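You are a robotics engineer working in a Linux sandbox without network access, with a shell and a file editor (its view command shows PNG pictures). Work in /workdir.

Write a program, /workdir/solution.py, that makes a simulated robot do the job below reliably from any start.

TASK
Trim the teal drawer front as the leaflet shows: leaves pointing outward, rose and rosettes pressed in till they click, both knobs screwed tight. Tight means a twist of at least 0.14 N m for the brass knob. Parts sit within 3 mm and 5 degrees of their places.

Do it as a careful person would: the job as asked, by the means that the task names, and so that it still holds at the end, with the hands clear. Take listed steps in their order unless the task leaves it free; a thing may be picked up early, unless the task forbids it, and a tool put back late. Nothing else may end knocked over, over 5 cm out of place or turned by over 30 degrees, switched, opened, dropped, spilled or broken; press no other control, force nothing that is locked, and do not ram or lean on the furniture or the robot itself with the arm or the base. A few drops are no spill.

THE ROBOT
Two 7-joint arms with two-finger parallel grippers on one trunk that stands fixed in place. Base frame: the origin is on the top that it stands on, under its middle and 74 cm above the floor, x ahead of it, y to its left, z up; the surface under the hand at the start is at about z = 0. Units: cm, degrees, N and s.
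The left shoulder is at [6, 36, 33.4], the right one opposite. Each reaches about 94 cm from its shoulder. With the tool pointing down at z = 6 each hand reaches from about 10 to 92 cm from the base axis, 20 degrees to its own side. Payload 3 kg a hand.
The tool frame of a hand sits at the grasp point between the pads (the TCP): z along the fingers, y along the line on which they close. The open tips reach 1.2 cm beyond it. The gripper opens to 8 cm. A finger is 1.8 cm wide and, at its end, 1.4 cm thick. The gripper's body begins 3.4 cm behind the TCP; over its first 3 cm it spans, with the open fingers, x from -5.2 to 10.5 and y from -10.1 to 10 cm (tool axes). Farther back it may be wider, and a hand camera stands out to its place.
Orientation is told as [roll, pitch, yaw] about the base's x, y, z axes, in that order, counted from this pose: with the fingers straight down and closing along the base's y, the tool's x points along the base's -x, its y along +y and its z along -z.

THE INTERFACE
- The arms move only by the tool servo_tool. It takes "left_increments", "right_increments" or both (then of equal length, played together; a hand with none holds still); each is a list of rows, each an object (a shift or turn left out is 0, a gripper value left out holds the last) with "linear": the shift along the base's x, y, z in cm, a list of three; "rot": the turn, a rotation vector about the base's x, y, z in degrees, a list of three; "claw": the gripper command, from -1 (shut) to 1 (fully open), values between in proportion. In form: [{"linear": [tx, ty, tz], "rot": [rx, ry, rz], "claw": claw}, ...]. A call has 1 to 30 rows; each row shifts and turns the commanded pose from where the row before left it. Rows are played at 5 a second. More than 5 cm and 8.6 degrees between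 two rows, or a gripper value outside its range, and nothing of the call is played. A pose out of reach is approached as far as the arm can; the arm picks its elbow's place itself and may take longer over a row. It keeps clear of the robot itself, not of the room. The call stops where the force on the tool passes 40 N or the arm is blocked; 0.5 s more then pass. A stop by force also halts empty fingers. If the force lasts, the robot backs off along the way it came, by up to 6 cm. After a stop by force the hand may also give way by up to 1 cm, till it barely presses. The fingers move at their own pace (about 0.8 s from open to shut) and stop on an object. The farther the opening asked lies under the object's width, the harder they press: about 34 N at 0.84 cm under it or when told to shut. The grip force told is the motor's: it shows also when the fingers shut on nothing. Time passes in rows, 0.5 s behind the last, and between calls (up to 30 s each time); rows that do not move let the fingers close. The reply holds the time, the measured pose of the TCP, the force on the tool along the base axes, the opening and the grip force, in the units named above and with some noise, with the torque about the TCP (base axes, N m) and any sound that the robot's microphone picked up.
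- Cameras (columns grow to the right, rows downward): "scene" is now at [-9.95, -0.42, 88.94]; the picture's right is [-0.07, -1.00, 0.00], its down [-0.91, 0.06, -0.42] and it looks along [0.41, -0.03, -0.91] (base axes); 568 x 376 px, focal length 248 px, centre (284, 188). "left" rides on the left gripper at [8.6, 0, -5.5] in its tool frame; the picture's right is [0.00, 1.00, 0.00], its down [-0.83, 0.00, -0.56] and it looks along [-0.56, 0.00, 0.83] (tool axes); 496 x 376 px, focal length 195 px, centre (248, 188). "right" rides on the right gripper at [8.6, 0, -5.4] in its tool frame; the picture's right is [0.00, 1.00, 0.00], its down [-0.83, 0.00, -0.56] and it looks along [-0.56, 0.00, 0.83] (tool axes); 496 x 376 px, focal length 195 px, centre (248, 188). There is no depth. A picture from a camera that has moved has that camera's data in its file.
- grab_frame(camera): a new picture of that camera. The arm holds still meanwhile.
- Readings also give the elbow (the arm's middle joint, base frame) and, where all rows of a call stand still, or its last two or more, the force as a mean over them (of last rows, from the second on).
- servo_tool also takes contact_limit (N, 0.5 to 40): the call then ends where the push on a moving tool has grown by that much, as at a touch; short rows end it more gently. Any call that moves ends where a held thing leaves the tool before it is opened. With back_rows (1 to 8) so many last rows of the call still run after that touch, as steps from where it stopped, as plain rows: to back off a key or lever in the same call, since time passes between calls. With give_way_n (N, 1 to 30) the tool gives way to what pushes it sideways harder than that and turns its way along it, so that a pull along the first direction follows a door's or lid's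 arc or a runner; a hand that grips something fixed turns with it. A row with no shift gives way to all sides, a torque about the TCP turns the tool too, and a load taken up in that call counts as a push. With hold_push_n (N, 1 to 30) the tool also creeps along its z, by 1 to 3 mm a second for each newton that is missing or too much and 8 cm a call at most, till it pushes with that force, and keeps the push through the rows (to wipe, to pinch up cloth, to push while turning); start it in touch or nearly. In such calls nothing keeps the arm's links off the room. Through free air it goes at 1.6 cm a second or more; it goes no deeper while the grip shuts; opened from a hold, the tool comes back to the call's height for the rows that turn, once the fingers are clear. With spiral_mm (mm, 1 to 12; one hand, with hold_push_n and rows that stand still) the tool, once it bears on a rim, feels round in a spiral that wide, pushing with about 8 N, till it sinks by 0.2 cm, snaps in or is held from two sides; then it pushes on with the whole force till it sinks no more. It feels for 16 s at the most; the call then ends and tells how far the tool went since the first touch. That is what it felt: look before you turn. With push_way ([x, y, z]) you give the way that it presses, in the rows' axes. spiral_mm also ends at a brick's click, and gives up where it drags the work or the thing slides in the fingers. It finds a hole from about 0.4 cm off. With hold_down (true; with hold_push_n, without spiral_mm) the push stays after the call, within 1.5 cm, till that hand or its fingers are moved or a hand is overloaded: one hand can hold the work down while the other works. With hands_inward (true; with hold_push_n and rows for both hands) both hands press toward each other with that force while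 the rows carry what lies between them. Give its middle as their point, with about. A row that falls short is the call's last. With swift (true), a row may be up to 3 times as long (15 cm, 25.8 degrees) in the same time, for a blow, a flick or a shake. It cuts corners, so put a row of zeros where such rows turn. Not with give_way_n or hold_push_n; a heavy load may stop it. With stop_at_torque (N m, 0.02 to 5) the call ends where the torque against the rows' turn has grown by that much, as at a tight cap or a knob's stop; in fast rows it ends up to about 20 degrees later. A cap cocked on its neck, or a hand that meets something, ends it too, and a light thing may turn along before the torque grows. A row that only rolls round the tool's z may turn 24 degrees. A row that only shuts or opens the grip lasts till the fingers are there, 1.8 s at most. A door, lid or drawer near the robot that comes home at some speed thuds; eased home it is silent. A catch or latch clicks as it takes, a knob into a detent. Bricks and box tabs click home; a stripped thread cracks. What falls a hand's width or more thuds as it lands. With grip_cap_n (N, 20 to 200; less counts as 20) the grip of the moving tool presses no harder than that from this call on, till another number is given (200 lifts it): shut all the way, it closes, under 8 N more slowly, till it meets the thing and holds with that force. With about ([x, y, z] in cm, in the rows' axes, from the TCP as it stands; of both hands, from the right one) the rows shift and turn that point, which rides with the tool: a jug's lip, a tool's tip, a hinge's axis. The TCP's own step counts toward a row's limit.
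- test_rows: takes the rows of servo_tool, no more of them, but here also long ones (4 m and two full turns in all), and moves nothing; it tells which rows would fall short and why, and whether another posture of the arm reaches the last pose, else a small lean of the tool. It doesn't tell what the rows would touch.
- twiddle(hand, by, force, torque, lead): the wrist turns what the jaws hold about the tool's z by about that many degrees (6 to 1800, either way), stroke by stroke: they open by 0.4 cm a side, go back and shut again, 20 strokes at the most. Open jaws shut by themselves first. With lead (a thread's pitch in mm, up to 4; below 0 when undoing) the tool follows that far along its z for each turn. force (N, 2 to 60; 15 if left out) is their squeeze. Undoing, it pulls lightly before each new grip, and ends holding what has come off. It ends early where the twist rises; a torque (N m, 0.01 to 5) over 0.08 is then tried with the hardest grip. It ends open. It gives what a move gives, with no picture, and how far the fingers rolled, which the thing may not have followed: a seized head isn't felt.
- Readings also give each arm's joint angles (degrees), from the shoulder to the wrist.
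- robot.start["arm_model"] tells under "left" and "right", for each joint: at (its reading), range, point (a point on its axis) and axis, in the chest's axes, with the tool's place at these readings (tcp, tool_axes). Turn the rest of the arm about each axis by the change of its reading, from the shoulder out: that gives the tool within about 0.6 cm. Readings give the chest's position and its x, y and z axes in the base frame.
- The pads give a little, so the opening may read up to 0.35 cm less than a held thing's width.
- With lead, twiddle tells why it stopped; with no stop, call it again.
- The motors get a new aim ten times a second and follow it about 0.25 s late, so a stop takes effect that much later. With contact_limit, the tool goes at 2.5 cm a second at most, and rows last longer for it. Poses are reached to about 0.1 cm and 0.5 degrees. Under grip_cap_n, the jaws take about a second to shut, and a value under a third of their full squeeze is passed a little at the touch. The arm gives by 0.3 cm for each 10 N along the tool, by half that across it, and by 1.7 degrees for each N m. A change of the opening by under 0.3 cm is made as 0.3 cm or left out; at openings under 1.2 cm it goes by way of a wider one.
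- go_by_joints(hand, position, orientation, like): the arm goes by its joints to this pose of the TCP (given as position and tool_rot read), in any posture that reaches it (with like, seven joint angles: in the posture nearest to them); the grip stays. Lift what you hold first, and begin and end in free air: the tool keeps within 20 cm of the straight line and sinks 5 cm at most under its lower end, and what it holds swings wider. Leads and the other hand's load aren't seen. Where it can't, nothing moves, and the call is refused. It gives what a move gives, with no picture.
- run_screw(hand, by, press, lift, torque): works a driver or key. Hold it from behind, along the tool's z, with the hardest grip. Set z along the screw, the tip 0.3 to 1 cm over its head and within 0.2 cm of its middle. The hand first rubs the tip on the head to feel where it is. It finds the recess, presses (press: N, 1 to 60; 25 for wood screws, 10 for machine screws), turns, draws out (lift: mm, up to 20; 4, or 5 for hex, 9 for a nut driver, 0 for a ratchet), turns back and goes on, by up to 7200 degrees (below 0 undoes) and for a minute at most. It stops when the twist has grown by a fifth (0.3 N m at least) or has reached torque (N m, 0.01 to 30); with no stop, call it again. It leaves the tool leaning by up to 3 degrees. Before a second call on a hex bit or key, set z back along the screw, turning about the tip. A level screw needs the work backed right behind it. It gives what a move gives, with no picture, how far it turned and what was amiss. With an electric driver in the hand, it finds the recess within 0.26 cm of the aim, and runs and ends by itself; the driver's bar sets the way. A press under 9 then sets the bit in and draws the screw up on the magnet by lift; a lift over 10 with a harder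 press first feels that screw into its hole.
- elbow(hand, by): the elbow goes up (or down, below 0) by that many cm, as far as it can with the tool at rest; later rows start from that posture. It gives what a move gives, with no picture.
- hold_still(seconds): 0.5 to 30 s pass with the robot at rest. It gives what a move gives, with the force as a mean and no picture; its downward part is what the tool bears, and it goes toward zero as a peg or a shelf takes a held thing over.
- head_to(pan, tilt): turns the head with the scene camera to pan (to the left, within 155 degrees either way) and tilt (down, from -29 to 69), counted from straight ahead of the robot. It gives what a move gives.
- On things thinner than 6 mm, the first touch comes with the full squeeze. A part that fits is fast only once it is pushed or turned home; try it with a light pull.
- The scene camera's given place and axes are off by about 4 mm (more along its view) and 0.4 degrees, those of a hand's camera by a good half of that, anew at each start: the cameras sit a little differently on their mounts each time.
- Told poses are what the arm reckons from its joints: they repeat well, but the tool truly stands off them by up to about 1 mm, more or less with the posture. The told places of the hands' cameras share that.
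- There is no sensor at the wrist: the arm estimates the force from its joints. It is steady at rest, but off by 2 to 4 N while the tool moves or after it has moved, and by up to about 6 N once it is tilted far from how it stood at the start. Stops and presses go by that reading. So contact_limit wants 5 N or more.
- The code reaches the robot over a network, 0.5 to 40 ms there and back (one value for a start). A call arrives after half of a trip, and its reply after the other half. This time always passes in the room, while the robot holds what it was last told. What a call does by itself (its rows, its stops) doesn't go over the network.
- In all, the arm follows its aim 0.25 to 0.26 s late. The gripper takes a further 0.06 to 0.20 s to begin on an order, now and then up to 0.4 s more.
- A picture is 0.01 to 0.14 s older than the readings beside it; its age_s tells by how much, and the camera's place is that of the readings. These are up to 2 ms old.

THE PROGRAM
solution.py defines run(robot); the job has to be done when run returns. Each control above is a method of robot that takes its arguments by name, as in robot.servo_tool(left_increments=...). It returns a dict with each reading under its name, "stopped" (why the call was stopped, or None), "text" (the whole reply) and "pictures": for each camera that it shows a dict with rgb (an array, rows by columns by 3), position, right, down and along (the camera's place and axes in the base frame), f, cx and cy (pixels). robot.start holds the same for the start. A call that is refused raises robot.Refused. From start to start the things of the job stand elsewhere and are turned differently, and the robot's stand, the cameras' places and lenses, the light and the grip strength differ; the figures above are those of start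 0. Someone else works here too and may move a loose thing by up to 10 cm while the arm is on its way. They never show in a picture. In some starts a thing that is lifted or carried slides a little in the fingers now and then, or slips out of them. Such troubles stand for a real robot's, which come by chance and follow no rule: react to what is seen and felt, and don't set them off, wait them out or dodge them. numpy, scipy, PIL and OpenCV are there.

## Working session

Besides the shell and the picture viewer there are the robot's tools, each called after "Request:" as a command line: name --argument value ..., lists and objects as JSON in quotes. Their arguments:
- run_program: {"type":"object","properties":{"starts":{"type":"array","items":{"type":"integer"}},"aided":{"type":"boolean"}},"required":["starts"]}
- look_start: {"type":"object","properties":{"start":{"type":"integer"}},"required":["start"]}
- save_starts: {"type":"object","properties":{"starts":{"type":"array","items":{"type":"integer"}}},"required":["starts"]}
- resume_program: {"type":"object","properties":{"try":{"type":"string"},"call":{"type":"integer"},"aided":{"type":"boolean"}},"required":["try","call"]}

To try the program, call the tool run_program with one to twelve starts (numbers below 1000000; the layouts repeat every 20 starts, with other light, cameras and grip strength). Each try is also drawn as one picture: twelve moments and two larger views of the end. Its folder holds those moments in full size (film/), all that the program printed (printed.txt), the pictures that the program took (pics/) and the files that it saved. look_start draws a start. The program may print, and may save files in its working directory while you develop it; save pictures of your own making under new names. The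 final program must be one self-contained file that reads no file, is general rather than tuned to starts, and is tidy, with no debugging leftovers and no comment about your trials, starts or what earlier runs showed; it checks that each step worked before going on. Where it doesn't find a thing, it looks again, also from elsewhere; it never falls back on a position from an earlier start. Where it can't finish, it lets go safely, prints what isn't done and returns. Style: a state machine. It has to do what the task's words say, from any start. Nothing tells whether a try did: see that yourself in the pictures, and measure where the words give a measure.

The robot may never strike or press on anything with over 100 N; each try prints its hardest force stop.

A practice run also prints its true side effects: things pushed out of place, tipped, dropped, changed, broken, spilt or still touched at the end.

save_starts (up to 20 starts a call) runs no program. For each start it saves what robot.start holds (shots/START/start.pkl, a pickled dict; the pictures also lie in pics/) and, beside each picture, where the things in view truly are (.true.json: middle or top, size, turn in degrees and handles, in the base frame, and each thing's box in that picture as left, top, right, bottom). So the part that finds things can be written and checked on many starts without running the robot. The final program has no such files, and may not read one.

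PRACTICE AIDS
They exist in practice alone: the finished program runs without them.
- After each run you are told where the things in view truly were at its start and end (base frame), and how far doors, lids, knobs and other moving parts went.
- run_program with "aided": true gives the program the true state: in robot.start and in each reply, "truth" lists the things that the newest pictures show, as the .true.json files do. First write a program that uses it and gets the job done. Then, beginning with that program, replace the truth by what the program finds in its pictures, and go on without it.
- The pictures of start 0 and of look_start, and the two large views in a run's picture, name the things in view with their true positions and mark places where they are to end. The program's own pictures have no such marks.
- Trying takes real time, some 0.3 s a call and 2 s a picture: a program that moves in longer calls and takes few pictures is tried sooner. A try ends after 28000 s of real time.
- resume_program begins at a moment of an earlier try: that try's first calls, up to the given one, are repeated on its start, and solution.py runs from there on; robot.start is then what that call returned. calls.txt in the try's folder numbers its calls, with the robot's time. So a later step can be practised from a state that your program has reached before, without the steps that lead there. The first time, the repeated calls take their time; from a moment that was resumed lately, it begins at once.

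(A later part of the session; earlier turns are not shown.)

```bash
cd /workdir; ls runs/030_start66 | head; cat runs/030_start66/printed.txt; head -30 runs/030_start66/calls.txt | cut -c1-220; grep -n -i "twiddle" runs/030_start66/calls.txt | cut -c1-400
```

```text
calls.txt
film
film.png
pics
printed.txt
solution.py
fasten: the knob does not come tight
1 4.2 s servo_tool
2 6.5 s servo_tool
3 7.6 s head_to
4 7.6 s grab_frame
5 9.4 s go_by_joints
6 11.0 s go_by_joints
7 11.0 s grab_frame
8 13.8 s go_by_joints
9 13.8 s grab_frame
10 16.7 s go_by_joints
11 16.7 s grab_frame
12 18.2 s servo_tool
13 20.5 s servo_tool
14 23.8 s servo_tool
15 25.7 s servo_tool
16 27.4 s servo_tool
17 31.2 s go_by_joints
18 31.3 s grab_frame
19 33.6 s go_by_joints
20 35.3 s go_by_joints
21 36.7 s go_by_joints
22 36.8 s grab_frame
23 39.6 s go_by_joints
24 39.6 s grab_frame
25 42.5 s go_by_joints
26 42.5 s grab_frame
27 44.2 s servo_tool
28 46.3 s servo_tool
29 50.1 s servo_tool
30 52.3 s servo_tool
358:358 647.9 s twiddle
359:359 709.4 s twiddle
360:360 760.7 s twiddle
394:394 826.9 s twiddle
424:424 931.9 s twiddle
425:425 994.5 s twiddle
426:426 1029.7 s twiddle
```

```bash
cd /workdir; cat src/e_job.py
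```

```text
# ---------------------------------------------------------------- the job

KNOB_TORQUE = 0.2
TROUBLES_PER_STEP = 12
PATIENCE = 14
UPRIGHT_LEANS = (0, 8, -8, 15, -15, 25, -25)
LYING_LEANS = (0, 10, -10, 20, -20, 28, -30, -37, -44)
ENOUGH_OUTLINE = {KNOB: 0.35, LONG: 0.6, SHORT: 0.45, LEAF: 0.55, ROSE: 0.45, ROSETTE: 0.4}
ENOUGH_SUPPORT = {KNOB: 0.38, LONG: 0.68, SHORT: 0.68, LEAF: 0.85, ROSE: 0.85, ROSETTE: 0.85}
CLEARINGS = ((16.5, 7, -1.8), (16.5, -7, -1.8))
HIDING_PLACES = ((-13, 0, -2), (-11, 22, -1), (-11, -22, -1), (2, 36, 0), (2, -36, 0), (17, 20, -1), (17, -20, -1))


class Job:
    """The state machine. Each state is a method that returns the next state, or None at the end."""

    def __init__(self, robot):
        self.link = Link(robot)
        self.bench = Bench()
        self.arms = [Arm(self.link, side, self.bench) for side in HANDS]
        self.planner = Planner(self.arms, self.bench)
        self.todo = [Part(kind, Pose.upright((x, y, 0), yaw)) for kind, x, y, yaw in LEAFLET]
        self.left_out, self.homes, self.reference, self.suspects = [], [], [], []
        self.plan = self.clue = self.sighted = None
        self.troubles = self.snaps_before = 0
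        self.patience = PATIENCE
        self.lift_out = self.reviewed = False

    def run(self):
        state = self.locate
        while state and self.troubles < 2 * TROUBLES_PER_STEP:
            try:
                state = state()
            except (Trouble, ValueError, cv2.error, self.link.robot.Refused) as trouble:
                print(f'{state.__name__}: {trouble}')
                self.troubles += 1
                state = self.recover
        for part in self.left_out + self.todo:
            print(f'Not done: the {part.kind.name} at {floats(part.pose.p[:2])} cm from the middle of the front.')

    # ---- helpers

    def other(self, arm):
        return self.arms[arm is self.arms[0]]

    def mind(self, arm):
        """Makes this the working arm, with the other one as an obstacle where it now stands."""
        self.arm, other = arm, self.other(arm)
        arm.chain.obstacles = [MAST] + other.chain.limbs(other.posture)

    def park(self, arm):
        self.mind(arm)
        arm.park()

    def travel(self, arm, hover, work=None):
        self.park(self.other(arm))
        self.mind(arm)
        arm.travel(hover, work or hover.raised(-1))

    def plan_alone(self):
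        """Lets each arm count on the other one being parked."""
        for arm in self.arms:
            arm.chain.obstacles = [MAST] + self.other(arm).chain.limbs(self.other(arm).rest_posture)

    def track(self, view):
        """Keeps the seat of the part in work in step with the front, which has some play; tells whether it could."""
        front = track_front(view, self.bench.front, self.plan.berth.p)
        if front:
            self.bench.front, self.plan.berth = front, front @ self.bench.front.inverse() @ self.plan.berth
        return bool(front)

    def follow_board(self, view):
        """Tells whether the head sees the board in a new place; all that is known to be on it then moves along."""
        before, now, ends = self.sighted, find_front(view), [(0, 18, 0), (0, -18, 0)]
        if not now or np.linalg.norm(now(ends) - before(ends), axis=1).max() < 0.8:
            return False
        shift, self.sighted = now @ before.inverse(), now
        self.bench.front = shift @ self.bench.front
        for part in {*self.homes, *self.bench.loose}:
            part.pose = shift @ part.pose
        if self.plan:
            self.plan.start, self.plan.berth = shift @ self.plan.start, shift @ self.plan.berth
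        self.planner.known.clear()
        return True

    def head_view(self):
        for arm in self.arms:
            self.park(arm)
        return View(self.link.picture('scene'))

    def overview(self):
        """The whole bench, as the head and the two parked hands see it."""
        views = [self.head_view()]
        for arm in self.arms:
            arm.jaws(8)
            views.append(arm.look())
        return views

    def look_round(self, spot):
        """Close views of a spot from all the sides that the arm best placed for it can reach."""
        self.plan_alone()
        tours = []
        for arm in self.arms:
            stops = []
            for yaw in (-135, -45, 45, 135):
                tools = (arm.facing(spot, tool_frame(yaw + off, lean), 13)
                         for lean, off in product((22, 8, -10), (0, 25, -25)))
                tools = (tool.raised(max(0, self.bench.above(tool, arm.load).p[2] + 1 - tool.p[2])) for tool in tools)
                stops += islice((tool for tool in tools if self.bench.gap(tool(HAND_CORNERS)).min() > 2
                                 and self.planner.station(arm, tool, tool.raised(-1))[0] < 4), 1)
            tours.append((sum(2 + tool.R[2, 0] for tool in stops), arm, stops))
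        _, arm, stops = max(tours, key=lambda tour: tour[0])
        views = []
        for tool in stops:
            with suppress(Trouble):
                self.travel(arm, tool)
                views.append(arm.look())
        return views

    # ---- getting ready

    def locate(self):
        """Finds the front in the head camera's picture, with the arms out of the way."""
        self.plan_alone()
        for arm in self.arms:
            arm.move(arm.rest, 3)
        for pan, tilt in ((0, 65), (0, 55), (20, 65), (-20, 65)):
            self.link.call('head_to', pan=pan, tilt=tilt)
            self.sighted = find_front(self.head_view())
            if self.sighted:
                self.bench.front, self.bench.loose = self.sighted, []
                self.planner.known.clear()
                return self.calibrate
        raise Trouble('the drawer front is not in view')

    def calibrate(self):
        """Learns how each hand camera sits, from the front's holes and a touch on its face."""
        for arm in self.arms:
            pictures = []
            for place, yaw in (((4, 0, 14), 0), ((0, -2 * arm.sign, 11), -90 * arm.sign), ((-3, 0, 12), 180)):
                self.travel(arm, self.bench.front @ Pose(np.array(place, float), tool_frame(yaw)))
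                pictures.append(arm.look().picture)
            _, self.bench.front = calibrate(pictures, self.bench.front)
            face = self.bench.front @ Pose(np.array([3, 0, FINGERTIP]), tool_frame(180))
            arm.jaws(2)
            arm.move(face.raised(1.2), 1.5)
            if not arm.touch(face.raised(-1.2)):
                raise Trouble('the fingers did not meet the front')
            level = arm.pose.p[2] - FINGERTIP
            arm.move(face.raised(7))
            arm.mount, self.bench.front = calibrate(pictures, self.bench.front, level)
            arm.jaws(8)
            self.survey(arm)
        return self.memorise

    def survey(self, arm):
        """Notes the parts that stand in the tray on this arm's side."""
        front = self.bench.front
        for x, y, z in ((6, 31, 15), (8, 28, 13), (5, 34, 17)):
            self.travel(arm, front @ Pose(np.array([x, y * arm.sign, z], float), tool_frame(0, -25)))
            for part in find_parts(arm.look(), front((2, 31 * arm.sign, -TRAY_DEPTH))):
                if all(other.distance(part.pose.p)[0] > 0.3 for other in self.bench.loose):
                    self.bench.loose.append(Part(part.kind, Pose(part.pose.p, front.R)) if part.kind.round else part)
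            stocked = [part for part in self.bench.loose if (front.inverse()(part.pose.p)[1] > 0) == (arm.sign > 0)]
            if len(stocked) >= sum(part.kind.round == stocked[0].kind.round for part in self.todo if stocked) > 0:
                return

    def memorise(self):
        """Keeps the parts' places in the trays, and an overview against which a stray part will stand out."""
        self.homes = list(self.bench.loose)
        views = self.overview()
        if self.follow_board(views[0]):
            raise Trouble('the board has been moved')
        for view in views:
            view.bias = cast_tints(view, self.homes)
        for arm, view in zip(self.arms, views[1:]):
            arm.bias = view.bias
        self.reference = views
        return self.choose

    # ---- one part

    def choose(self):
        """Plans the leaflet's next step."""
        self.plan = None
        if not self.reference:
            return self.locate if self.troubles < TROUBLES_PER_STEP else self.finish
        if not self.todo:
            return self.finish if self.reviewed else self.review
        if self.troubles >= TROUBLES_PER_STEP:
            self.left_out.append(self.todo.pop(0))
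            self.troubles, self.patience = 0, PATIENCE
            return self.choose
        kind = self.todo[0].kind
        parts = [part for part in self.bench.loose if part.kind is kind]
        if len(parts) < sum(part.kind is kind for part in self.todo):
            return self.search
        self.plan_alone()
        least = np.inf
        for detour, options, traits in self.ways(parts):
            cost, plan = cheapest(options, min(25, least - detour)) if detour < least else (np.inf, None)
            if plan:
                least, self.plan = detour + cost, replace(plan, **traits)
        note('COST', round(least, 1))
        if self.plan:
            return self.approach
        self.troubles += TROUBLES_PER_STEP - 1
        raise Trouble(f'no hand can take the {kind.name} to its place')

    def ways(self, parts):
        """(cost of the detour, options, their traits) for the ways to get on with the step; strays come first."""
        kind, seat = self.todo[0].kind, self.bench.front @ self.todo[0].pose
        strays = [part for part in parts if part not in self.homes]
        turns = (0, 180) if kind in (LONG, SHORT) else range(0, 360, 60) if strays and kind.round else (0,)
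        seats = [seat @ Pose.upright((0, 0, 0), turn) for turn in turns]
        arms = [arm for arm in self.arms if kind is not KNOB or arm.sign * self.todo[0].pose.p[1] < 0]
        leans = (0,) if kind is KNOB else UPRIGHT_LEANS
        vacant = [home for home in self.homes if home.kind is kind and home not in parts][-2:]
        vacant = [home.pose @ Pose.upright((0, 0, 0), turn) for home in vacant for turn in turns]
        for stray in strays:
            for berth in islice(filter(stray.sits_in, seats), not self.lift_out):
                stray.pose = berth
                yield 0, self.planner.direct([stray], [berth], arms, leans), dict(to_seat=True, in_place=True)
                return
            if stray.upright and kind is not KNOB:
                yield 0, self.planner.direct([stray], seats, arms, leans), dict(to_seat=True)
            yield 4, self.planner.direct([stray], vacant, self.arms, LYING_LEANS), {}
            yield 6, self.planner.relayed(stray, vacant, LYING_LEANS), {}
            lay_down = self.planner.direct([stray], self.clearings(stray), self.arms, LYING_LEANS)
            yield self.patience, lay_down, dict(to_open=True)
            yield self.patience + 1, self.planner.shoved(stray), dict(to_open=True)
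        stock = [part for part in parts if part in self.homes]
        yield 30 * len(strays), self.planner.direct(stock, seats, arms, leans), dict(to_seat=True)
        yield 30 * len(strays) + 10, self.planner.direct(stock, seats, self.arms, leans), dict(to_seat=True)

    def clearings(self, part):
        """Poses in which a part can lie as it does now, but on the open board."""
        for spot, turn in product(self.bench.front(CLEARINGS), range(0, 360, 60)):
            pose = Pose(spot, spin(turn) @ part.pose.R)
            pose = pose.raised(spot[2] - pose(part.kind.corners)[:, 2].min())
            if self.bench.room(part, pose)[0] > -0.05:
                yield pose

    def approach(self):
        """Goes above the part, and makes sure of its place."""
        plan, hold, kind = self.plan, self.plan.hold, self.plan.part.kind
        self.clue, self.snaps_before = plan.part.centre, self.link.snaps
        hold.arm.jaws(hold.width + JAW_ROOM)
        self.travel(hold.arm, hold.hover(kind, plan.start), plan.start @ hold.grip)
        if plan.part in self.homes:
            view = hold.arm.look()
            freedoms = (0, 1) if kind.round else (0, 1, 5) if kind is LEAF else (1, 5)
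            pose, share = fit_outline(view, kind, plan.start, contrast(view, kind, False), freedoms, 0.6)
            note('HOVER', (pose.p - plan.start.p).round(2), round(pose.yaw, 1), round(share, 2))
            if share < ENOUGH_OUTLINE[kind]:
                raise Trouble(f'the {kind.name} is not where it was')
            plan.start = pose
        if hold.width == SHUT:
            return self.shove
        return self.inspect if plan.in_place and kind is not KNOB else self.grasp

    def shove(self):
        """Pushes or drags a part that the fingers cannot get round into the open."""
        plan, arm = self.plan, self.arm
        tool = plan.start @ plan.hold.grip
        arm.settle(tool.raised(2.5))
        if arm.touch(tool.raised(-0.5 * plan.on_top), 0.15):
            arm.move(arm.pose.raised(-0.22 if plan.on_top else 0.15))
        arm.touch(arm.pose.shifted(plan.berth.p - plan.start.p), 0.4, 14)
        return self.recover

    def grasp(self):
        plan, hold, kind, arm = self.plan, self.plan.hold, self.plan.part.kind, self.arm
        tool = plan.start @ hold.grip
        arm.settle(tool.raised(plan.start(kind.corners)[:, 2].max() - tool.p[2] + FINGERTIP + 0.8))
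        if arm.touch(tool, 0.4, 10) and arm.pose.p[2] > tool.p[2] + 0.35:
            raise Trouble(f'the fingers met something above the {kind.name}')
        if not arm.near(tool, 0.12, 0.7):
            arm.touch(arm.pose.toward(tool, 0.5), 0.4, 10)
        if arm.read('contact_force')[2] > 6:
            arm.move(arm.pose.raised(0.15))
        self.close_on(hold, plan.start)
        return self.fasten if plan.in_place else self.lift

    def close_on(self, hold, pose):
        """Shuts the jaws on the part, and notes how it then sits between them."""
        gap = hold.arm.jaws(0)
        if not -0.6 < gap - hold.width < 0.35:
            raise Trouble(f'the fingers missed the {self.plan.part.kind.name}')
        off = (hold.arm.pose.p - (pose @ hold.grip).p) @ hold.arm.pose.R * [1, 0, 1]
        hold.grip = hold.grip.shifted(hold.grip.R @ off)
        hold.arm.load, hold.arm.gripped = hold.load(self.plan.part.kind), gap

    def lift(self):
        """Draws the part up. The holes that it leaves in the tray tell exactly where its pins are."""
        plan, hold, kind, arm = self.plan, self.plan.hold, self.plan.part.kind, self.arm
        if arm.touch(arm.pose.raised(1.2), 0.3, 15):
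            raise Trouble(f'the {kind.name} does not come up')
        hover = hold.hover(kind, plan.start)
        arm.move(hover)
        if plan.to_open:
            plan.start = plan.berth
            return self.recover
        if plan.part not in self.homes:
            return self.hand_over if plan.second else self.carry
        if kind in (LONG, SHORT):
            arm.move(hover.shifted(2.2 * hover.R[:, 1]))
        holes = find_holes(arm.look(), plan.start.p, kind.length / 2 + 1.5, False)
        offsets = (holes[:, None] - plan.start(kind.pin_roots)).reshape(-1, 3)
        offsets = offsets[np.linalg.norm(offsets, axis=1) < 0.75]
        note('HOLES', offsets.round(2).tolist())
        if len(offsets):
            along = hold.grip.R[:, 0] * [1, 1, 0]
            hold.grip = hold.grip.shifted(-unit(along) * (offsets.mean(0) @ plan.start.R @ unit(along)))
            plan.part.pose = plan.start = plan.start.shifted(offsets.mean(0))
        return self.carry

    def hand_over(self):
        """Passes a part that was picked up askew to the other hand, which takes it the right way up."""
        plan, giver, taker = self.plan, self.plan.hold.arm, self.plan.second.arm
        given, taken = plan.meeting @ plan.hold.grip, plan.meeting @ plan.second.grip
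        self.travel(giver, given, given.backed(7))
        giver.settle(given)
        taker.jaws(plan.second.width + JAW_ROOM + 0.4)
        self.mind(taker)
        taker.travel(taken.backed(12), taken)
        taker.settle(taken.backed(3.5), 2)
        if taker.touch(taken, 0.4, 10) and not taker.near(taken, 0.4, 3):
            raise Trouble('the hands met before the part was between the fingers')
        self.close_on(plan.second, plan.meeting)
        giver.jaws(plan.hold.width + JAW_ROOM + 0.4)
        plan.start, plan.hold, plan.second = plan.berth, plan.second, None
        giver.move(given.backed(3), 0.5)
        giver.move(given.backed(12), 2)
        return self.carry

    def carry(self):
        """Brings the part above its berth, and looks at the holes there."""
        plan, hold, kind = self.plan, self.plan.hold, self.plan.part.kind
        hover = hold.hover(kind, plan.berth)
        aside = 2.2 * hover.R[:, 1] * (plan.to_seat and kind in (LONG, SHORT))
        self.travel(hold.arm, hover.shifted(aside), plan.berth @ hold.grip)
        if plan.to_seat:
            if not self.track(hold.arm.look()) and not plan.doubted:
                return self.relocate
            hold.arm.move(hold.hover(kind, plan.berth))
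        return self.insert

    def relocate(self):
        """Looks for the front again, with the part in hand."""
        self.plan.doubted = not self.follow_board(self.head_view())
        note('RELOCATE', self.plan.doubted, self.bench.front.p.round(2), round(self.bench.front.yaw, 1))
        return self.carry

    def insert(self):
        """Lowers the pins into their holes, and feels for the holes where they bear beside them."""
        plan, kind, arm = self.plan, self.plan.part.kind, self.arm
        goal = plan.berth @ plan.hold.grip
        clear = goal.raised(kind.pin_length + 0.55)
        lowest = {'screw': 0.62, 'click': 0.13, 'set': 0}[kind.fixing] * plan.to_seat
        self.snaps_before = self.link.snaps
        for spiral in (4, 7):
            if not arm.touch(clear, 0.5, 10):
                arm.trim(clear)
            arm.touch(goal.raised(-0.3))
            landed = arm.pose.p[2] - goal.p[2]
            note('INSERT', (arm.pose.p - goal.p).round(2))
            if landed > lowest + 0.12:
                arm.spiral(spiral)
                note('SPIRAL', (arm.pose.p - goal.p).round(2))
            height = arm.pose.p[2] - goal.p[2]
            if height < max(lowest + 0.12, kind.pin_length - 0.2, landed - 0.2):
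                return self.fasten if plan.to_seat else self.release
        if plan.to_seat and kind.fixing != 'set':
            return self.fasten
        raise Trouble(f'the pins of the {kind.name} do not find their holes')

    def fasten(self):
        """Presses a rose or rosette in till it clicks, and screws a knob tight."""
        kind, arm = self.plan.part.kind, self.arm
        if kind.fixing == 'click' and self.link.snaps == self.snaps_before:
            arm.press(24)
        if kind.fixing != 'screw':
            return self.release
        arm.press(8)
        arm.load = arm.load[:0]
        for _ in range(5):
            reply = self.link.call('twiddle', hand=arm.side, by=1800, lead=1.0, torque=KNOB_TORQUE)
            if 'torque asked' in reply['text']:
                return self.release
            if 'blocked' in reply['text'] or 'nothing' in reply['text']:
                break
        raise Trouble('the knob does not come tight')

    def release(self):
        self.arm.withdraw(self.plan.hold.width + 1.0)
        return self.inspect

    def inspect(self):
        """Looks whether the part stands in its berth, and feels whether it is all the way down."""
        plan, kind, arm = self.plan, self.plan.part.kind, self.arm
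        view = arm.look()
        if plan.to_seat:
            self.track(view)
        pose, share = fit_standing(view, kind, plan.berth, contrast(view, kind, plan.to_seat))
        off = plan.berth.inverse() @ pose
        note('CHECK', off.p.round(2), round(off.yaw, 1), round(share, 2), truth(kind, pose.p))
        play = 0.25 if plan.to_seat and not kind.round else 0.5
        if share < ENOUGH_OUTLINE[kind] or abs(off.yaw) > 5 or np.linalg.norm(off.p * [kind.round, 1, 0]) > play:
            raise Trouble(f'the {kind.name} does not stand in its place')
        proud = self.feel(plan.berth(kind.height * UP), kind.fixing == 'click' and plan.to_seat)
        note('FEEL', round(proud, 2))
        if abs(proud) > 0.25:
            raise Trouble(f'the top of the {kind.name} is {proud:.1f} cm off')
        self.bench.loose.remove(plan.part)
        if plan.to_seat:
            self.bench.seated.append(self.todo.pop(0))
            self.troubles, self.patience = 0, PATIENCE
        else:
            self.stock(Part(kind, plan.berth))
        return self.choose

    def feel(self, top, to_click):
        """Pushes the shut fingertips down on a point, and tells how far above it they bear."""
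        arm = self.arm
        turn = arm.pose.R
        tool = Pose(top - turn @ [0.9 * np.clip(-7 * turn[2, 0], -1, 1), 0, FINGERTIP], turn)
        arm.jaws(0)
        arm.move(tool.raised(1.1), 1.5)
        arm.touch(tool.raised(-0.6))
        if arm.pose.p[2] > tool.p[2] + 0.15 or to_click and self.link.snaps == self.snaps_before:
            arm.press(30 if to_click else 15)
        proud = arm.pose.p[2] - tool.p[2]
        arm.move(self.bench.above(tool, arm.load).raised(1), 1.5)
        return proud

    def stock(self, part):
        """Notes a part that stands in a tray's holes."""
        self.homes = [home for home in self.homes if np.linalg.norm(home.pose.p - part.pose.p) > 1] + [part]
        self.bench.loose.append(part)

    # ---- when something went wrong

    def recover(self):
        """Gets the hands clear, putting a held part back first. The part that was in work then counts as lost."""
        plan, self.plan = self.plan, None
        if plan:
            self.planner.failures.append((self.arm, self.arm.aim))
            self.bench.loose.remove(plan.part)
            self.clue = np.r_[plan.hold.arm.pose.p[:2], self.bench.level(plan.hold.arm.pose.p) + 1]
            self.lift_out = plan.in_place
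            self.patience += 5 if plan.to_open else -2
            self.troubles += plan.to_open
        for arm in sorted(self.arms, key=lambda arm: len(arm.load)):
            self.mind(arm)
            if len(arm.load):
                if plan and self.bench.gap(arm.pose(arm.load)).min() > 2:
                    self.travel(arm, plan.hold.hover(plan.part.kind, plan.start), plan.start @ plan.hold.grip)
                arm.touch(arm.pose.raised(-arm.pose.p[2]), 0.4, 8)
                self.clue = arm.pose.p
            if not arm.near(arm.rest, 3, 10):
                gap = arm.read('finger_gap')
                arm.withdraw(gap + 1.2 * (gap > 0.2 and arm.read('finger_force') > 5))
        return self.choose

    def search(self):
        """Looks over the whole bench for a missing part, and lists the places where it may be."""
        views = self.overview()
        self.follow_board(views[0])
        kind, front = self.todo[0].kind, self.bench.front
        views[0].bias = self.reference[0].bias
        sights = [Evidence(view, kind, self.bench).discount(earlier) for view, earlier in zip(views, self.reference)]
        fits = fit_stray(sights, kind, self.bench, front.p, 65, ROUGH_SEARCH)
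        note('FOUND', [(round(support, 2), part.centre.round(1).tolist()) for support, part in fits[:3]])
        self.suspects = []
        for spot in [part.centre for support, part in fits[:12] if support > 0.15] + [self.clue, *front(HIDING_PLACES)]:
            if spot is not None and all(np.linalg.norm(spot - other) > 6 for other in self.suspects):
                self.suspects.append(spot)
        return self.examine

    def examine(self):
        """Looks closely round the next of these places, to learn how the part lies."""
        kind, front = self.todo[0].kind, self.bench.front
        if not self.suspects:
            self.troubles += 3
            raise Trouble(f'a {kind.name} is nowhere to be seen')
        spot = self.suspects.pop(0)
        for radius in (10, 5):
            sights = [Evidence(view, kind, self.bench) for view in self.look_round(spot)]
            fits = fit_stray(sights, kind, self.bench, spot, radius, EXACT_SEARCH) if len(sights) > 1 else []
            note('EXAMINED', len(sights), [(round(support, 2), part.pose(np.array([-.25 * (kind is LEAF), 0, (kind.height - kind.pin_length) / 2])).round(2).tolist(), round(np.degrees(np.arccos(part.pose.R[2, 2])))) for support, part in fits], truth(kind, fits[0][1].centre) if fits else '')
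            if not fits or fits[0][0] < ENOUGH_SUPPORT[kind] * (0.7 if radius > 5 else 1):
                return self.examine
            support, part = fits[0]
            if support > ENOUGH_SUPPORT[kind] and np.linalg.norm(part.centre - spot) < 3.5:
                break
            spot = part.centre
        in_tray = Pose.upright((*part.pose.p[:2], front.p[2] - TRAY_DEPTH), (front if kind.round else part.pose).yaw)
        if part.sits_in(in_tray) and all(abs(self.bench.level(pin) - pin[2]) < 0.03 for pin in in_tray(kind.pin_roots)):
            self.stock(Part(kind, in_tray))
        else:
            self.bench.loose.append(part)
        return self.choose

    # ---- the end

    def review(self):
        """Looks over the trimmed front; a part that has left its place goes back on the list."""
        self.reviewed, front, arm = True, self.bench.front, self.arm
        arm.jaws(8)
        self.travel(arm, arm.facing(front.p, tool_frame(0, -22), 22))
        view = arm.look()
        for seated in list(self.bench.seated):
            pose, share = fit_standing(view, seated.kind, front @ seated.pose, contrast(view, seated.kind, True))
            note('REVIEW', seated.kind.name, round(share, 2), (pose.p - front(seated.pose.p)).round(2))
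            if share < ENOUGH_OUTLINE[seated.kind]:
                self.bench.seated.remove(seated)
                self.todo.append(seated)
                self.clue = pose.p
        return self.choose

    def finish(self):
        for arm in self.arms:
            self.park(arm)


def run(robot):
    Job(robot).run()
```

View /workdir/runs/030_start66/film.png

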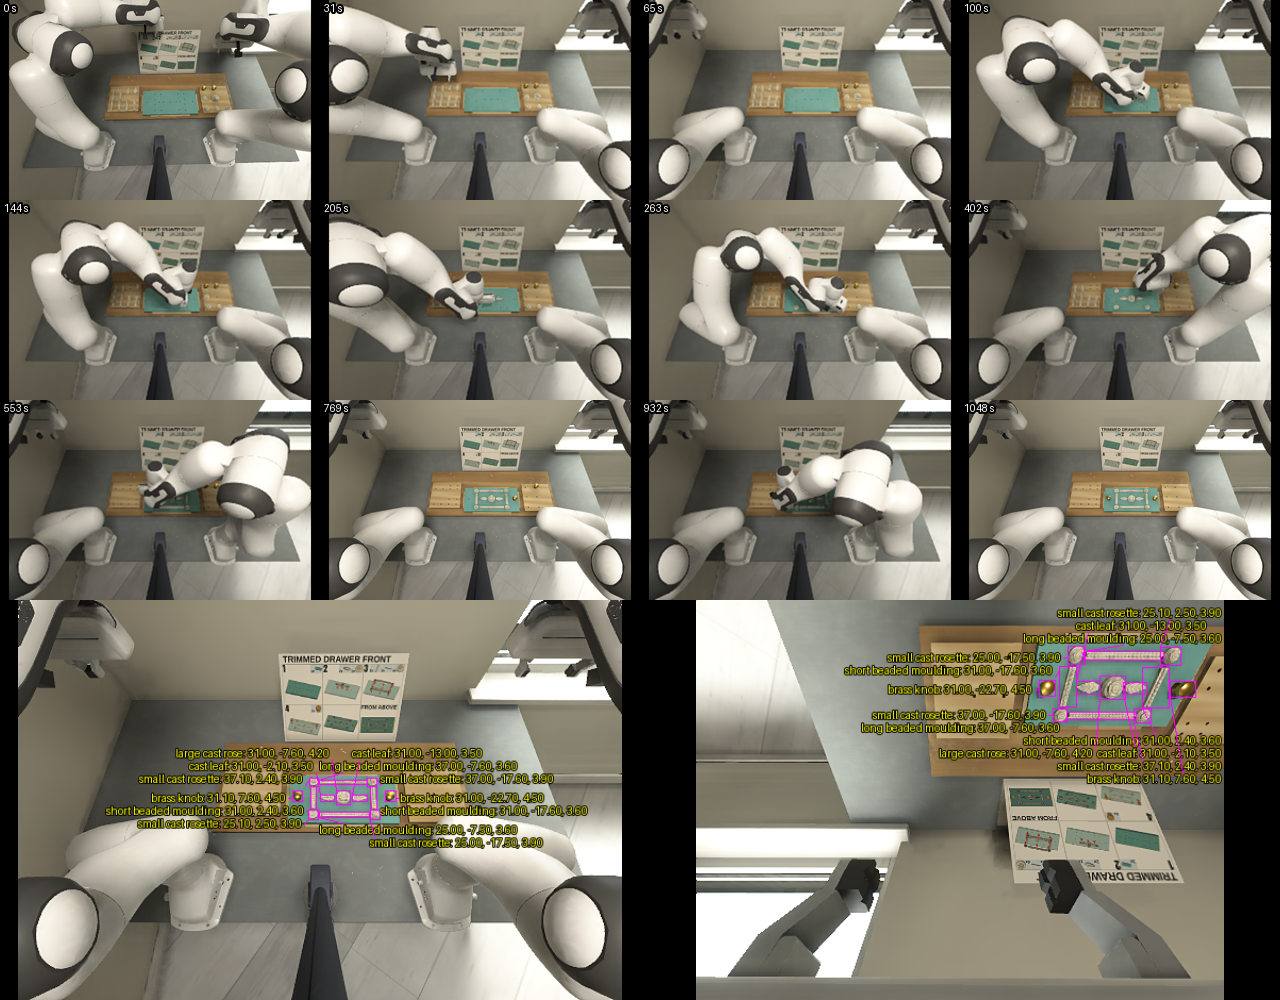

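```bash
cd /workdir; sed -n '350,402p' runs/030_start66/calls.txt | tr '\n' ';'; echo; for d in runs/030_start*; do echo $d $(grep twiddle $d/calls.txt | awk '{print $1":"$2}' | tr '\n' ' '); done; cat dev/dbg.py; cat dev/kn.py
```

```text
350 572.0 s grab_frame;351 573.8 s servo_tool;352 573.8 s grab_frame;353 574.7 s servo_tool;354 576.8 s servo_tool;355 577.5 s servo_tool;356 580.1 s servo_tool;357 581.6 s servo_tool;358 647.9 s twiddle;359 709.4 s twiddle;360 760.7 s twiddle;361 761.4 s servo_tool;362 763.0 s servo_tool;363 764.3 s servo_tool;364 766.5 s go_by_joints;365 768.6 s go_by_joints;366 768.6 s grab_frame;367 770.1 s servo_tool;368 770.1 s grab_frame;369 771.7 s servo_tool;370 771.7 s grab_frame;371 777.8 s go_by_joints;372 779.6 s go_by_joints;373 780.7 s servo_tool;374 780.7 s grab_frame;375 782.5 s servo_tool;376 786.7 s go_by_joints;377 786.7 s grab_frame;378 788.5 s go_by_joints;379 793.3 s go_by_joints;380 794.8 s go_by_joints;381 794.9 s grab_frame;382 796.8 s go_by_joints;383 797.6 s servo_tool;384 797.6 s grab_frame;385 805.2 s servo_tool;386 806.0 s servo_tool;387 808.0 s go_by_joints;388 808.8 s servo_tool;389 810.1 s servo_tool;390 810.8 s servo_tool;391 812.7 s servo_tool;392 813.7 s servo_tool;393 815.0 s servo_tool;394 826.9 s twiddle;395 827.8 s servo_tool;396 829.3 s servo_tool;397 830.5 s servo_tool;398 830.5 s grab_frame;399 831.8 s servo_tool;400 832.7 s servo_tool;401 836.2 s servo_tool;402 837.2 s servo_tool;
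runs/030_start60 422:790.3 423:852.1 424:887.7 459:999.8 460:1063.1 461:1098.7
runs/030_start61 512:971.0 513:1031.4 514:1068.6 551:1186.3 552:1248.5 553:1273.0
runs/030_start62 357:653.0 358:715.6 359:738.6 386:856.3 387:920.0 388:954.7
runs/030_start63 369:662.6 370:723.8 371:759.2 407:868.2 408:930.0 409:965.5
runs/030_start64 366:622.4 367:683.0 368:717.9 397:822.8 398:884.0 399:908.3
runs/030_start65 379:689.0 380:752.5 381:777.4 411:883.6 412:947.2 413:982.5
runs/030_start66 358:647.9 359:709.4 360:760.7 394:826.9 424:931.9 425:994.5 426:1029.7
runs/030_start67 366:641.0 367:703.5 368:737.3 398:841.2 399:902.5 400:937.3
runs/030_start68 364:661.1 365:723.6 366:746.3 402:860.3 403:922.7 404:958.1
runs/030_start69 361:613.3 362:676.2 363:701.6 393:805.4 394:867.6 395:903.5
runs/030_start70 407:703.4 408:765.4 409:786.1 438:889.4 439:950.8 440:984.8
runs/030_start71 358:645.7 359:707.0 360:741.5 415:898.8 416:960.9 417:996.5


# ---- development hooks
import pickle, time
_call = Link.call
np.set_printoptions(legacy='1.25', suppress=True)
LOG = open('log.txt', 'w')
def note(*a):
    print(*a, file=LOG, flush=True)
TAG = ['start']; COUNT = [0, 0]; TRUTH = [None]
def _logged(self, control, **k):
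    try:
        r = _call(self, control, **k)
    except self.robot.Refused as e:
        note('   REFUSED', control, e, np.round(k.get('position', 0), 1), np.round(k.get('like', 0))); raise
    COUNT[1] += 1
    if control == 'grab_frame':
        COUNT[0] += 1; name = 'p%03d_%s' % (COUNT[0], TAG[0]); TRUTH[0] = r.get('truth')
        pickle.dump(dict(r, last={a: b for a, b in self.reading.items() if a != 'pictures'}), open(name + '.pkl', 'wb')); note(COUNT[1], '  picture', name)
    else:
        h = k.get('hand') or ('left' if 'left_increments' in k else 'right')
        extra = ' | '.join(l for l in r['text'].split('\n') if not l.startswith(('left', 'right', 'chest', 'head', 'clock')))
        extra = __import__('re').sub(r'stops so far: \d+, the hardest at \d+ N( \| )?', '', extra).replace("the force on the tool changed by as much as was asked; the commanded pose now lies on the row's line, as far along as the tool got", 'TOUCH')
        note(COUNT[1], '%6.1f' % r['clock'], control[:5], h[0], *r[h + '_position'], '|', *r[h + '_tool_rot'], 'F', *r[h + '_contact_force'], 'g', r[h + '_finger_gap'], r[h + '_finger_force'],
             [round(a) for a in r[h + '_joint angles']] if control == 'go_by_joints' else '', {a: b for a, b in k.items() if a not in ('hand', 'position', 'orientation', 'like') and 'increments' not in a} or '', extra)
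    return r
Link.call = _logged
DATA = []
def truth(kind, near):
    T = [t for t in TRUTH[0] or [] if kind.name.split()[0] in t['name'] and (kind.name != 'rose' or 'rosette' not in t['name'])]
    if not T: return ''
    t = min(T, key=lambda t: np.linalg.norm(np.array(t['centre']) - near))
    return 'TRUTH', t['centre'], t['yaw'], t['tilt'], t['foot_top_z']
_run = run
def run(robot):
    try: _run(robot)
    finally: pickle.dump(DATA, open('data.pkl', 'wb'))
def _traced(name):
    f = getattr(Job, name)
    def g(self):
        if name == 'approach':
            p = self.plan; TAG[0] = p.part.kind.name.split()[0] + str(len(self.bench.seated))
            note('PLAN', TAG[0], p.hold.arm.side, p.start.p.round(2), p.hold.grip.p.round(2), 'yaw', round(wrap((p.start @ p.hold.grip).yaw + 180)), 'lean', round(np.degrees(np.arcsin(-(p.start @ p.hold.grip).R[2, 0]))), 'w', p.hold.width, 'second', p.second and (p.second.width, p.second.grip.p.round(2)), 'seat' if p.to_seat else 'tray', 'inplace' * p.in_place, 'berth', p.berth.p.round(1), 'cpu', round(time.process_time()))
        try: return f(self)
        except Exception as e:
            note('TROUBLE', name, TAG[0], repr(e)); raise
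    g.__name__ = name
    setattr(Job, name, g)
for _n in ('locate', 'calibrate', 'memorise', 'choose', 'approach', 'shove', 'grasp', 'lift', 'hand_over', 'carry', 'relocate', 'insert', 'fasten', 'release', 'inspect', 'recover', 'search', 'examine', 'review', 'finish'):
    if hasattr(Job, _n): _traced(_n)
import glob,re,sys
for f in sorted(glob.glob('runs/%s/log.txt'%sys.argv[1])):
    L=open(f).read().split('\n')
    for i,l in enumerate(L):
        if ' twidd ' in l and ' twidd ' not in L[i-1]:
            j=i-1
            ins=L[j]; prev=L[j-1]
            g=[x for x in L[max(0,i-40):i] if x.startswith('HOLES')]
            p=prev.split(); t=l.split()
            print(f.split('/')[1], t[3], ins[:28].ljust(28), ' '.join(p[4:7]), '|', ' '.join(p[8:11]), 'F',' '.join(p[12:15]), 'g',p[16],p[17], '->', ' '.join(t[4:7]), '|',' '.join(t[8:11]), l[l.find('rolled'):][:70].replace('strokes','s'))
```

```bash
cd /workdir; cp solution.py dev/clean_v7.py; cat > solution.py <<'E'
def run(robot):
    print(robot.start['text'])
    r = robot.twiddle(hand='left', by=1800, lead=1.0, torque=0.2)
    print(r['text'])
    r = robot.twiddle(hand='left', by=1800, lead=1.0, torque=0.2)
    print(r['text'])
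E
grep -h twidd runs/025_start4[0-3]/log.txt | cut -c1-420
```

```text
362  638.1 twidd l 25.95 -17.62 6.29 | -0.1 -0.5 59.5 F 1.2 -0.2 1.0 g 4.5 0.1  {'by': 1800, 'lead': 1.0, 'torque': 0.2} fingers rolled: 930.0 | strokes: 6
363  701.2 twidd l 25.92 -17.64 6.21 | -0.7 -0.5 59.3 F 0.3 -0.4 0.9 g 4.5 0.0  {'by': 1800, 'lead': 1.0, 'torque': 0.2} fingers rolled: 900.0 | strokes: 6
364  737.7 twidd l 25.95 -17.59 6.24 | -0.5 0.8 141.8 F -1.1 0.0 0.3 g 4.47 0.0  {'by': 1800, 'lead': 1.0, 'torque': 0.2} fingers rolled: 312.0 | strokes: 4 | stopped: the twist at the wrist rose to the torque asked for
397  852.3 twidd r 25.97 12.76 7.02 | -1.0 -0.2 -60.4 F 0.8 0.6 -0.6 g 4.42 0.1  {'by': 1800, 'lead': 1.0, 'torque': 0.2} fingers rolled: 930.0 | strokes: 6
398  914.0 twidd r 25.99 12.68 6.93 | -0.5 0.1 -61.0 F 0.1 0.3 -0.2 g 4.39 0.1  {'by': 1800, 'lead': 1.0, 'torque': 0.2} fingers rolled: 900.0 | strokes: 6
399  950.4 twidd r 25.96 12.69 6.94 | -0.2 0.3 31.3 F 0.0 1.6 -0.7 g 4.37 0.1  {'by': 1800, 'lead': 1.0, 'torque': 0.2} fingers rolled: 311.0 | strokes: 4 | stopped: the twist at the wrist rose to the torque asked for
376  681.7 twidd l 25.98 -22.64 6.19 | 0.6 0.4 59.0 F -0.2 0.6 0.6 g 4.51 0.0  {'by': 1800, 'lead': 1.0, 'torque': 0.2} fingers rolled: 1200.0 | strokes: 7
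377  746.2 twidd l 25.92 -22.58 6.01 | 0.0 0.2 68.9 F -1.0 -1.9 -0.2 g 4.49 0.1  {'by': 1800, 'lead': 1.0, 'torque': 0.2} fingers rolled: 890.0 | strokes: 6
378  772.5 twidd l 25.94 -22.63 6.07 | 0.1 -0.1 171.7 F -0.9 -0.3 -1.0 g 4.47 0.0  {'by': 1800, 'lead': 1.0, 'torque': 0.2} fingers rolled: 136.0 | strokes: 3 | stopped: the twist at the wrist rose to the torque asked for
412  842.0 twidd r 26.09 7.74 6.92 | -0.2 0.0 109.6 F 0.5 2.3 0.1 g 0.09 0.1  {'by': 1800, 'lead': 1.0, 'torque': 0.2} fingers rolled: 160.0 | strokes: 2 | stopped: the grip shut on nothing
413  844.0 twidd r 26.09 7.74 6.92 | -0.2 0.0 109.6 F 0.4 2.2 0.1 g 0.09 0.1  {'by': 1800, 'lead': 1.0, 'torque': 0.2} fingers rolled: 0.0 | strokes: 0 | stopped: the jaws are shut, and hold nothing
494 1068.1 twidd r 26.1 7.77 6.31 | 0.5 0.1 -71.5 F -0.8 1.4 0.0 g 4.47 0.0  {'by': 1800, 'lead': 1.0, 'torque': 0.2} fingers rolled: 970.0 | strokes: 6
495 1130.8 twidd r 26.23 7.74 6.18 | -0.4 0.0 -72.0 F -0.9 1.0 0.0 g 4.47 0.1  {'by': 1800, 'lead': 1.0, 'torque': 0.2} fingers rolled: 900.0 | strokes: 6
496 1166.7 twidd r 26.16 7.73 6.12 | 0.0 -0.2 62.6 F 0.6 2.0 -0.7 g 4.49 0.0  {'by': 1800, 'lead': 1.0, 'torque': 0.2} fingers rolled: 261.0 | strokes: 4 | stopped: the twist at the wrist rose to the torque asked for
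364  625.4 twidd l 30.88 -17.66 6.36 | -1.0 -0.2 69.8 F -0.3 -1.5 -0.1 g 4.5 0.0  {'by': 1800, 'lead': 1.0, 'torque': 0.2} fingers rolled: 1190.0 | strokes: 7
365  686.9 twidd l 31.0 -17.48 6.2 | -0.5 -0.2 69.7 F -1.1 0.2 -0.2 g 4.47 0.1  {'by': 1800, 'lead': 1.0, 'torque': 0.2} fingers rolled: 900.0 | strokes: 6
366  711.4 twidd l 30.88 -17.63 6.28 | -0.2 0.6 176.7 F -1.2 0.3 -0.1 g 4.45 0.0  {'by': 1800, 'lead': 1.0, 'torque': 0.2} fingers rolled: 125.0 | strokes: 3 | stopped: the twist at the wrist rose to the torque asked for
396  820.9 twidd r 30.95 12.66 6.37 | 0.6 0.5 -70.7 F 0.6 1.9 0.1 g 4.5 0.1  {'by': 1800, 'lead': 1.0, 'torque': 0.2} fingers rolled: 970.0 | strokes: 6
397  883.5 twidd r 30.99 12.6 6.21 | 0.3 0.5 -71.8 F 0.8 -0.4 -0.9 g 4.5 0.2  {'by': 1800, 'lead': 1.0, 'torque': 0.2} fingers rolled: 900.0 | strokes: 6
398  919.0 twidd r 31.08 12.56 6.11 | 0.3 -0.1 58.2 F 1.2 1.0 -0.2 g 4.47 0.0  {'by': 1800, 'lead': 1.0, 'torque': 0.2} fingers rolled: 261.0 | strokes: 4 | stopped: the twist at the wrist rose to the torque asked for
384  675.8 twidd l 25.91 -12.63 6.3 | -0.6 -0.8 59.0 F 0.8 -1.0 -1.1 g 4.5 0.0  {'by': 1800, 'lead': 1.0, 'torque': 0.2} fingers rolled: 1200.0 | strokes: 7
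385  739.2 twidd l 25.88 -12.72 6.19 | -0.6 -0.7 58.7 F 0.4 -1.4 0.6 g 4.49 0.0  {'by': 1800, 'lead': 1.0, 'torque': 0.2} fingers rolled: 900.0 | strokes: 6
386  762.1 twidd l 25.91 -12.63 6.17 | 0.3 0.8 -115.8 F 1.8 -1.8 0.1 g 4.46 0.0  {'by': 1800, 'lead': 1.0, 'torque': 0.2} fingers rolled: 42.0 | strokes: 2 | stopped: the twist at the wrist rose to the torque asked for
420  890.0 twidd r 26.05 17.64 6.6 | -0.1 0.5 -60.5 F -0.5 -0.4 0.7 g 4.46 0.1  {'by': 1800, 'lead': 1.0, 'torque': 0.2} fingers rolled: 1170.0 | strokes: 7
421  952.0 twidd r 26.1 17.68 6.5 | 0.2 0.8 -61.4 F 0.0 -0.1 0.3 g 4.44 0.1  {'by': 1800, 'lead': 1.0, 'torque': 0.2} fingers rolled: 900.0 | strokes: 6
422  975.2 twidd r 26.06 17.61 6.5 | 0.7 -0.2 35.2 F -1.0 -0.4 0.5 g 4.42 0.1  {'by': 1800, 'lead': 1.0, 'torque': 0.2} fingers rolled: 64.0 | strokes: 3 | stopped: the twist at the wrist rose to the torque asked for
```

Request:
resume_program --try "030_start66" --call 359

```text
start 66: the program ran to its end; ended at 746 s after 2 calls; force stops 0; side effects: none; picture: runs/031_start66/film.png
truly, at the start (base frame, cm): long beaded moulding middle [33.5, 31.0, 3.0], turned 0.0 degrees; long beaded moulding middle [33.5, 26.0, 3.0], turned 0.0 degrees; short beaded moulding middle [29.5, 21.0, 3.0], turned 0.0 degrees; short beaded moulding middle [29.5, 16.0, 3.0], turned 0.0 degrees; cast leaf middle [40.3, 21.0, 2.9], turned 0.0 degrees; cast leaf middle [40.3, 16.0, 2.9], turned 0.0 degrees; small cast rosette middle [25.5, -31.5, 3.3], turned -90.0 degrees; small cast rosette middle [25.5, -38.5, 3.3], turned -90.0 degrees; small cast rosette middle [25.5, -45.5, 3.3], turned -90.0 degrees; small cast rosette middle [33.0, -31.5, 3.3], turned -90.0 degrees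; large cast rose middle [33.0, -38.5, 3.6], turned -90.0 degrees; brass knob middle [40.5, -31.5, 3.9], turned -90.0 degrees; brass knob middle [40.5, -38.5, 3.9], turned -90.0 degrees; drawer front leaflet middle [66.0, -7.5, 13.3], turned -90.0 degrees; trim carrying board middle [37.5, -7.5, 1.4], turned -90.0 degrees; drawer front middle [31.0, -7.5, 2.4], turned -90.0 degrees
truly, at the end (base frame, cm): long beaded moulding middle [37.0, -7.5, 3.6], turned -90.0 degrees; long beaded moulding middle [25.0, -7.4, 3.6], turned -90.0 degrees; short beaded moulding middle [31.0, 2.5, 3.6], turned 180.0 degrees; cast leaf middle [31.0, -2.0, 3.5], turned 90.0 degrees; small cast rosette middle [24.9, -17.4, 3.9], turned -91.0 degrees; small cast rosette middle [37.0, 2.6, 3.9], turned -90.0 degrees; small cast rosette middle [25.0, 2.6, 3.9], turned -90.0 degrees; large cast rose middle [31.0, -7.4, 4.2], turned -90.0 degrees; brass knob middle [40.5, -38.5, 3.9], turned -90.0 degrees; drawer front middle [31.0, -7.4, 2.4], turned -90.0 degrees; trim carrying board middle [37.5, -7.5, 1.4], turned -90.0 degrees; drawer front leaflet middle [66.0, -7.5, 13.3], turned -90.0 degrees
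n force: [-0.12, 1.63, 1.51]
left_ft_torque: [-0.03, -0.02, -0.24]
left_finger_gap: 4.49
left_finger_force: 0.1
left_joint angles: [21.9, 54.0, 50.6, 103.1, -54.4, 50.8, -192.7]
left_elbow: [30.2, 19.41, 47.72]
right_position: [34.01, -42.01, 52.0]
right_tool_rot: [-0.1, -0.1, 0.1]
right_contact_force: [1.0, 0.0, -1.3]
right_mean force: [0.95, 0.02, -1.38]
right_ft_torque: [-0.02, 0.07, -0.14]
right_finger_gap: 0.0
right_finger_force: 22.4
right_joint angles: [-11.3, -47.4, -0.4, 132.0, -0.4, 95.2, -11.7]
right_elbow: [-11.31, -32.61, 60.9]
chest position: [0.0, -0.03, 33.4]
chest axes: [[1.0, 0.0, 0.0], [0.0, 1.0, 0.0], [0.0, 0.0, 1.0]]
head pan, tilt: [-0.1, 65.0]
fingers rolled: 900.0
strokes: 6
clock: 734.1
left_position: [30.91, -22.64, 6.64]
left_tool_rot: [0.3, 0.3, -169.6]
left_contact_force: [-0.8, 1.6, -1.3]
left_mean force: [-0.79, 1.45, -1.23]
left_ft_torque: [0.04, -0.08, 0.04]
left_finger_gap: 4.41
left_finger_force: 0.1
left_joint angles: [35.8, 43.7, 33.2, 105.3, -35.2, 41.4, -80.7]
left_elbow: [25.1, 16.71, 51.51]
right_position: [34.01, -42.01, 52.0]
right_tool_rot: [-0.1, -0.1, 0.1]
right_contact_force: [0.8, 0.1, -1.4]
right_mean force: [0.87, 0.01, -1.39]
right_ft_torque: [-0.04, 0.06, -0.13]
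right_finger_gap: 0.0
right_finger_force: 22.0
right_joint angles: [-11.3, -47.4, -0.4, 132.0, -0.4, 95.2, -11.7]
right_elbow: [-11.31, -32.61, 60.9]
chest position: [0.0, -0.03, 33.4]
chest axes: [[1.0, 0.0, 0.0], [0.0, 1.0, 0.0], [0.0, 0.0, 1.0]]
head pan, tilt: [-0.1, 65.0]
fingers rolled: 102.0
strokes: 3
stopped: the twist at the wrist rose to the torque asked for
clock: 746.1
left_position: [30.95, -22.64, 6.68]
left_tool_rot: [0.3, 0.3, -171.3]
left_contact_force: [-0.4, 1.7, -0.9]
left_mean force: [-0.44, 1.69, -0.78]
left_ft_torque: [-0.13, -0.03, 0.16]
left_finger_gap: 4.41
left_finger_force: 0.2
left_joint angles: [35.4, 43.8, 33.6, 105.2, -35.6, 41.5, -82.3]
left_elbow: [25.2, 16.7, 51.49]
right_position: [34.01, -42.01, 52.0]
right_tool_rot: [-0.1, -0.1, 0.1]
right_contact_force: [0.9, 0.0, -1.4]
right_mean force: [0.92, 0.02, -1.38]
right_ft_torque: [-0.03, 0.05, -0.14]
right_finger_gap: 0.0
right_finger_force: 22.7
right_joint angles: [-11.3, -47.4, -0.4, 132.0, -0.4, 95.2, -11.7]
right_elbow: [-11.31, -32.61, 60.9]
chest position: [0.0, -0.03, 33.4]
chest axes: [[1.0, 0.0, 0.0], [0.0, 1.0, 0.0], [0.0, 0.0, 1.0]]
head pan, tilt: [-0.1, 65.0]
fingers rolled: 1.0
strokes: 2
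stopped: the twist at the wrist rose to the torque asked for
```

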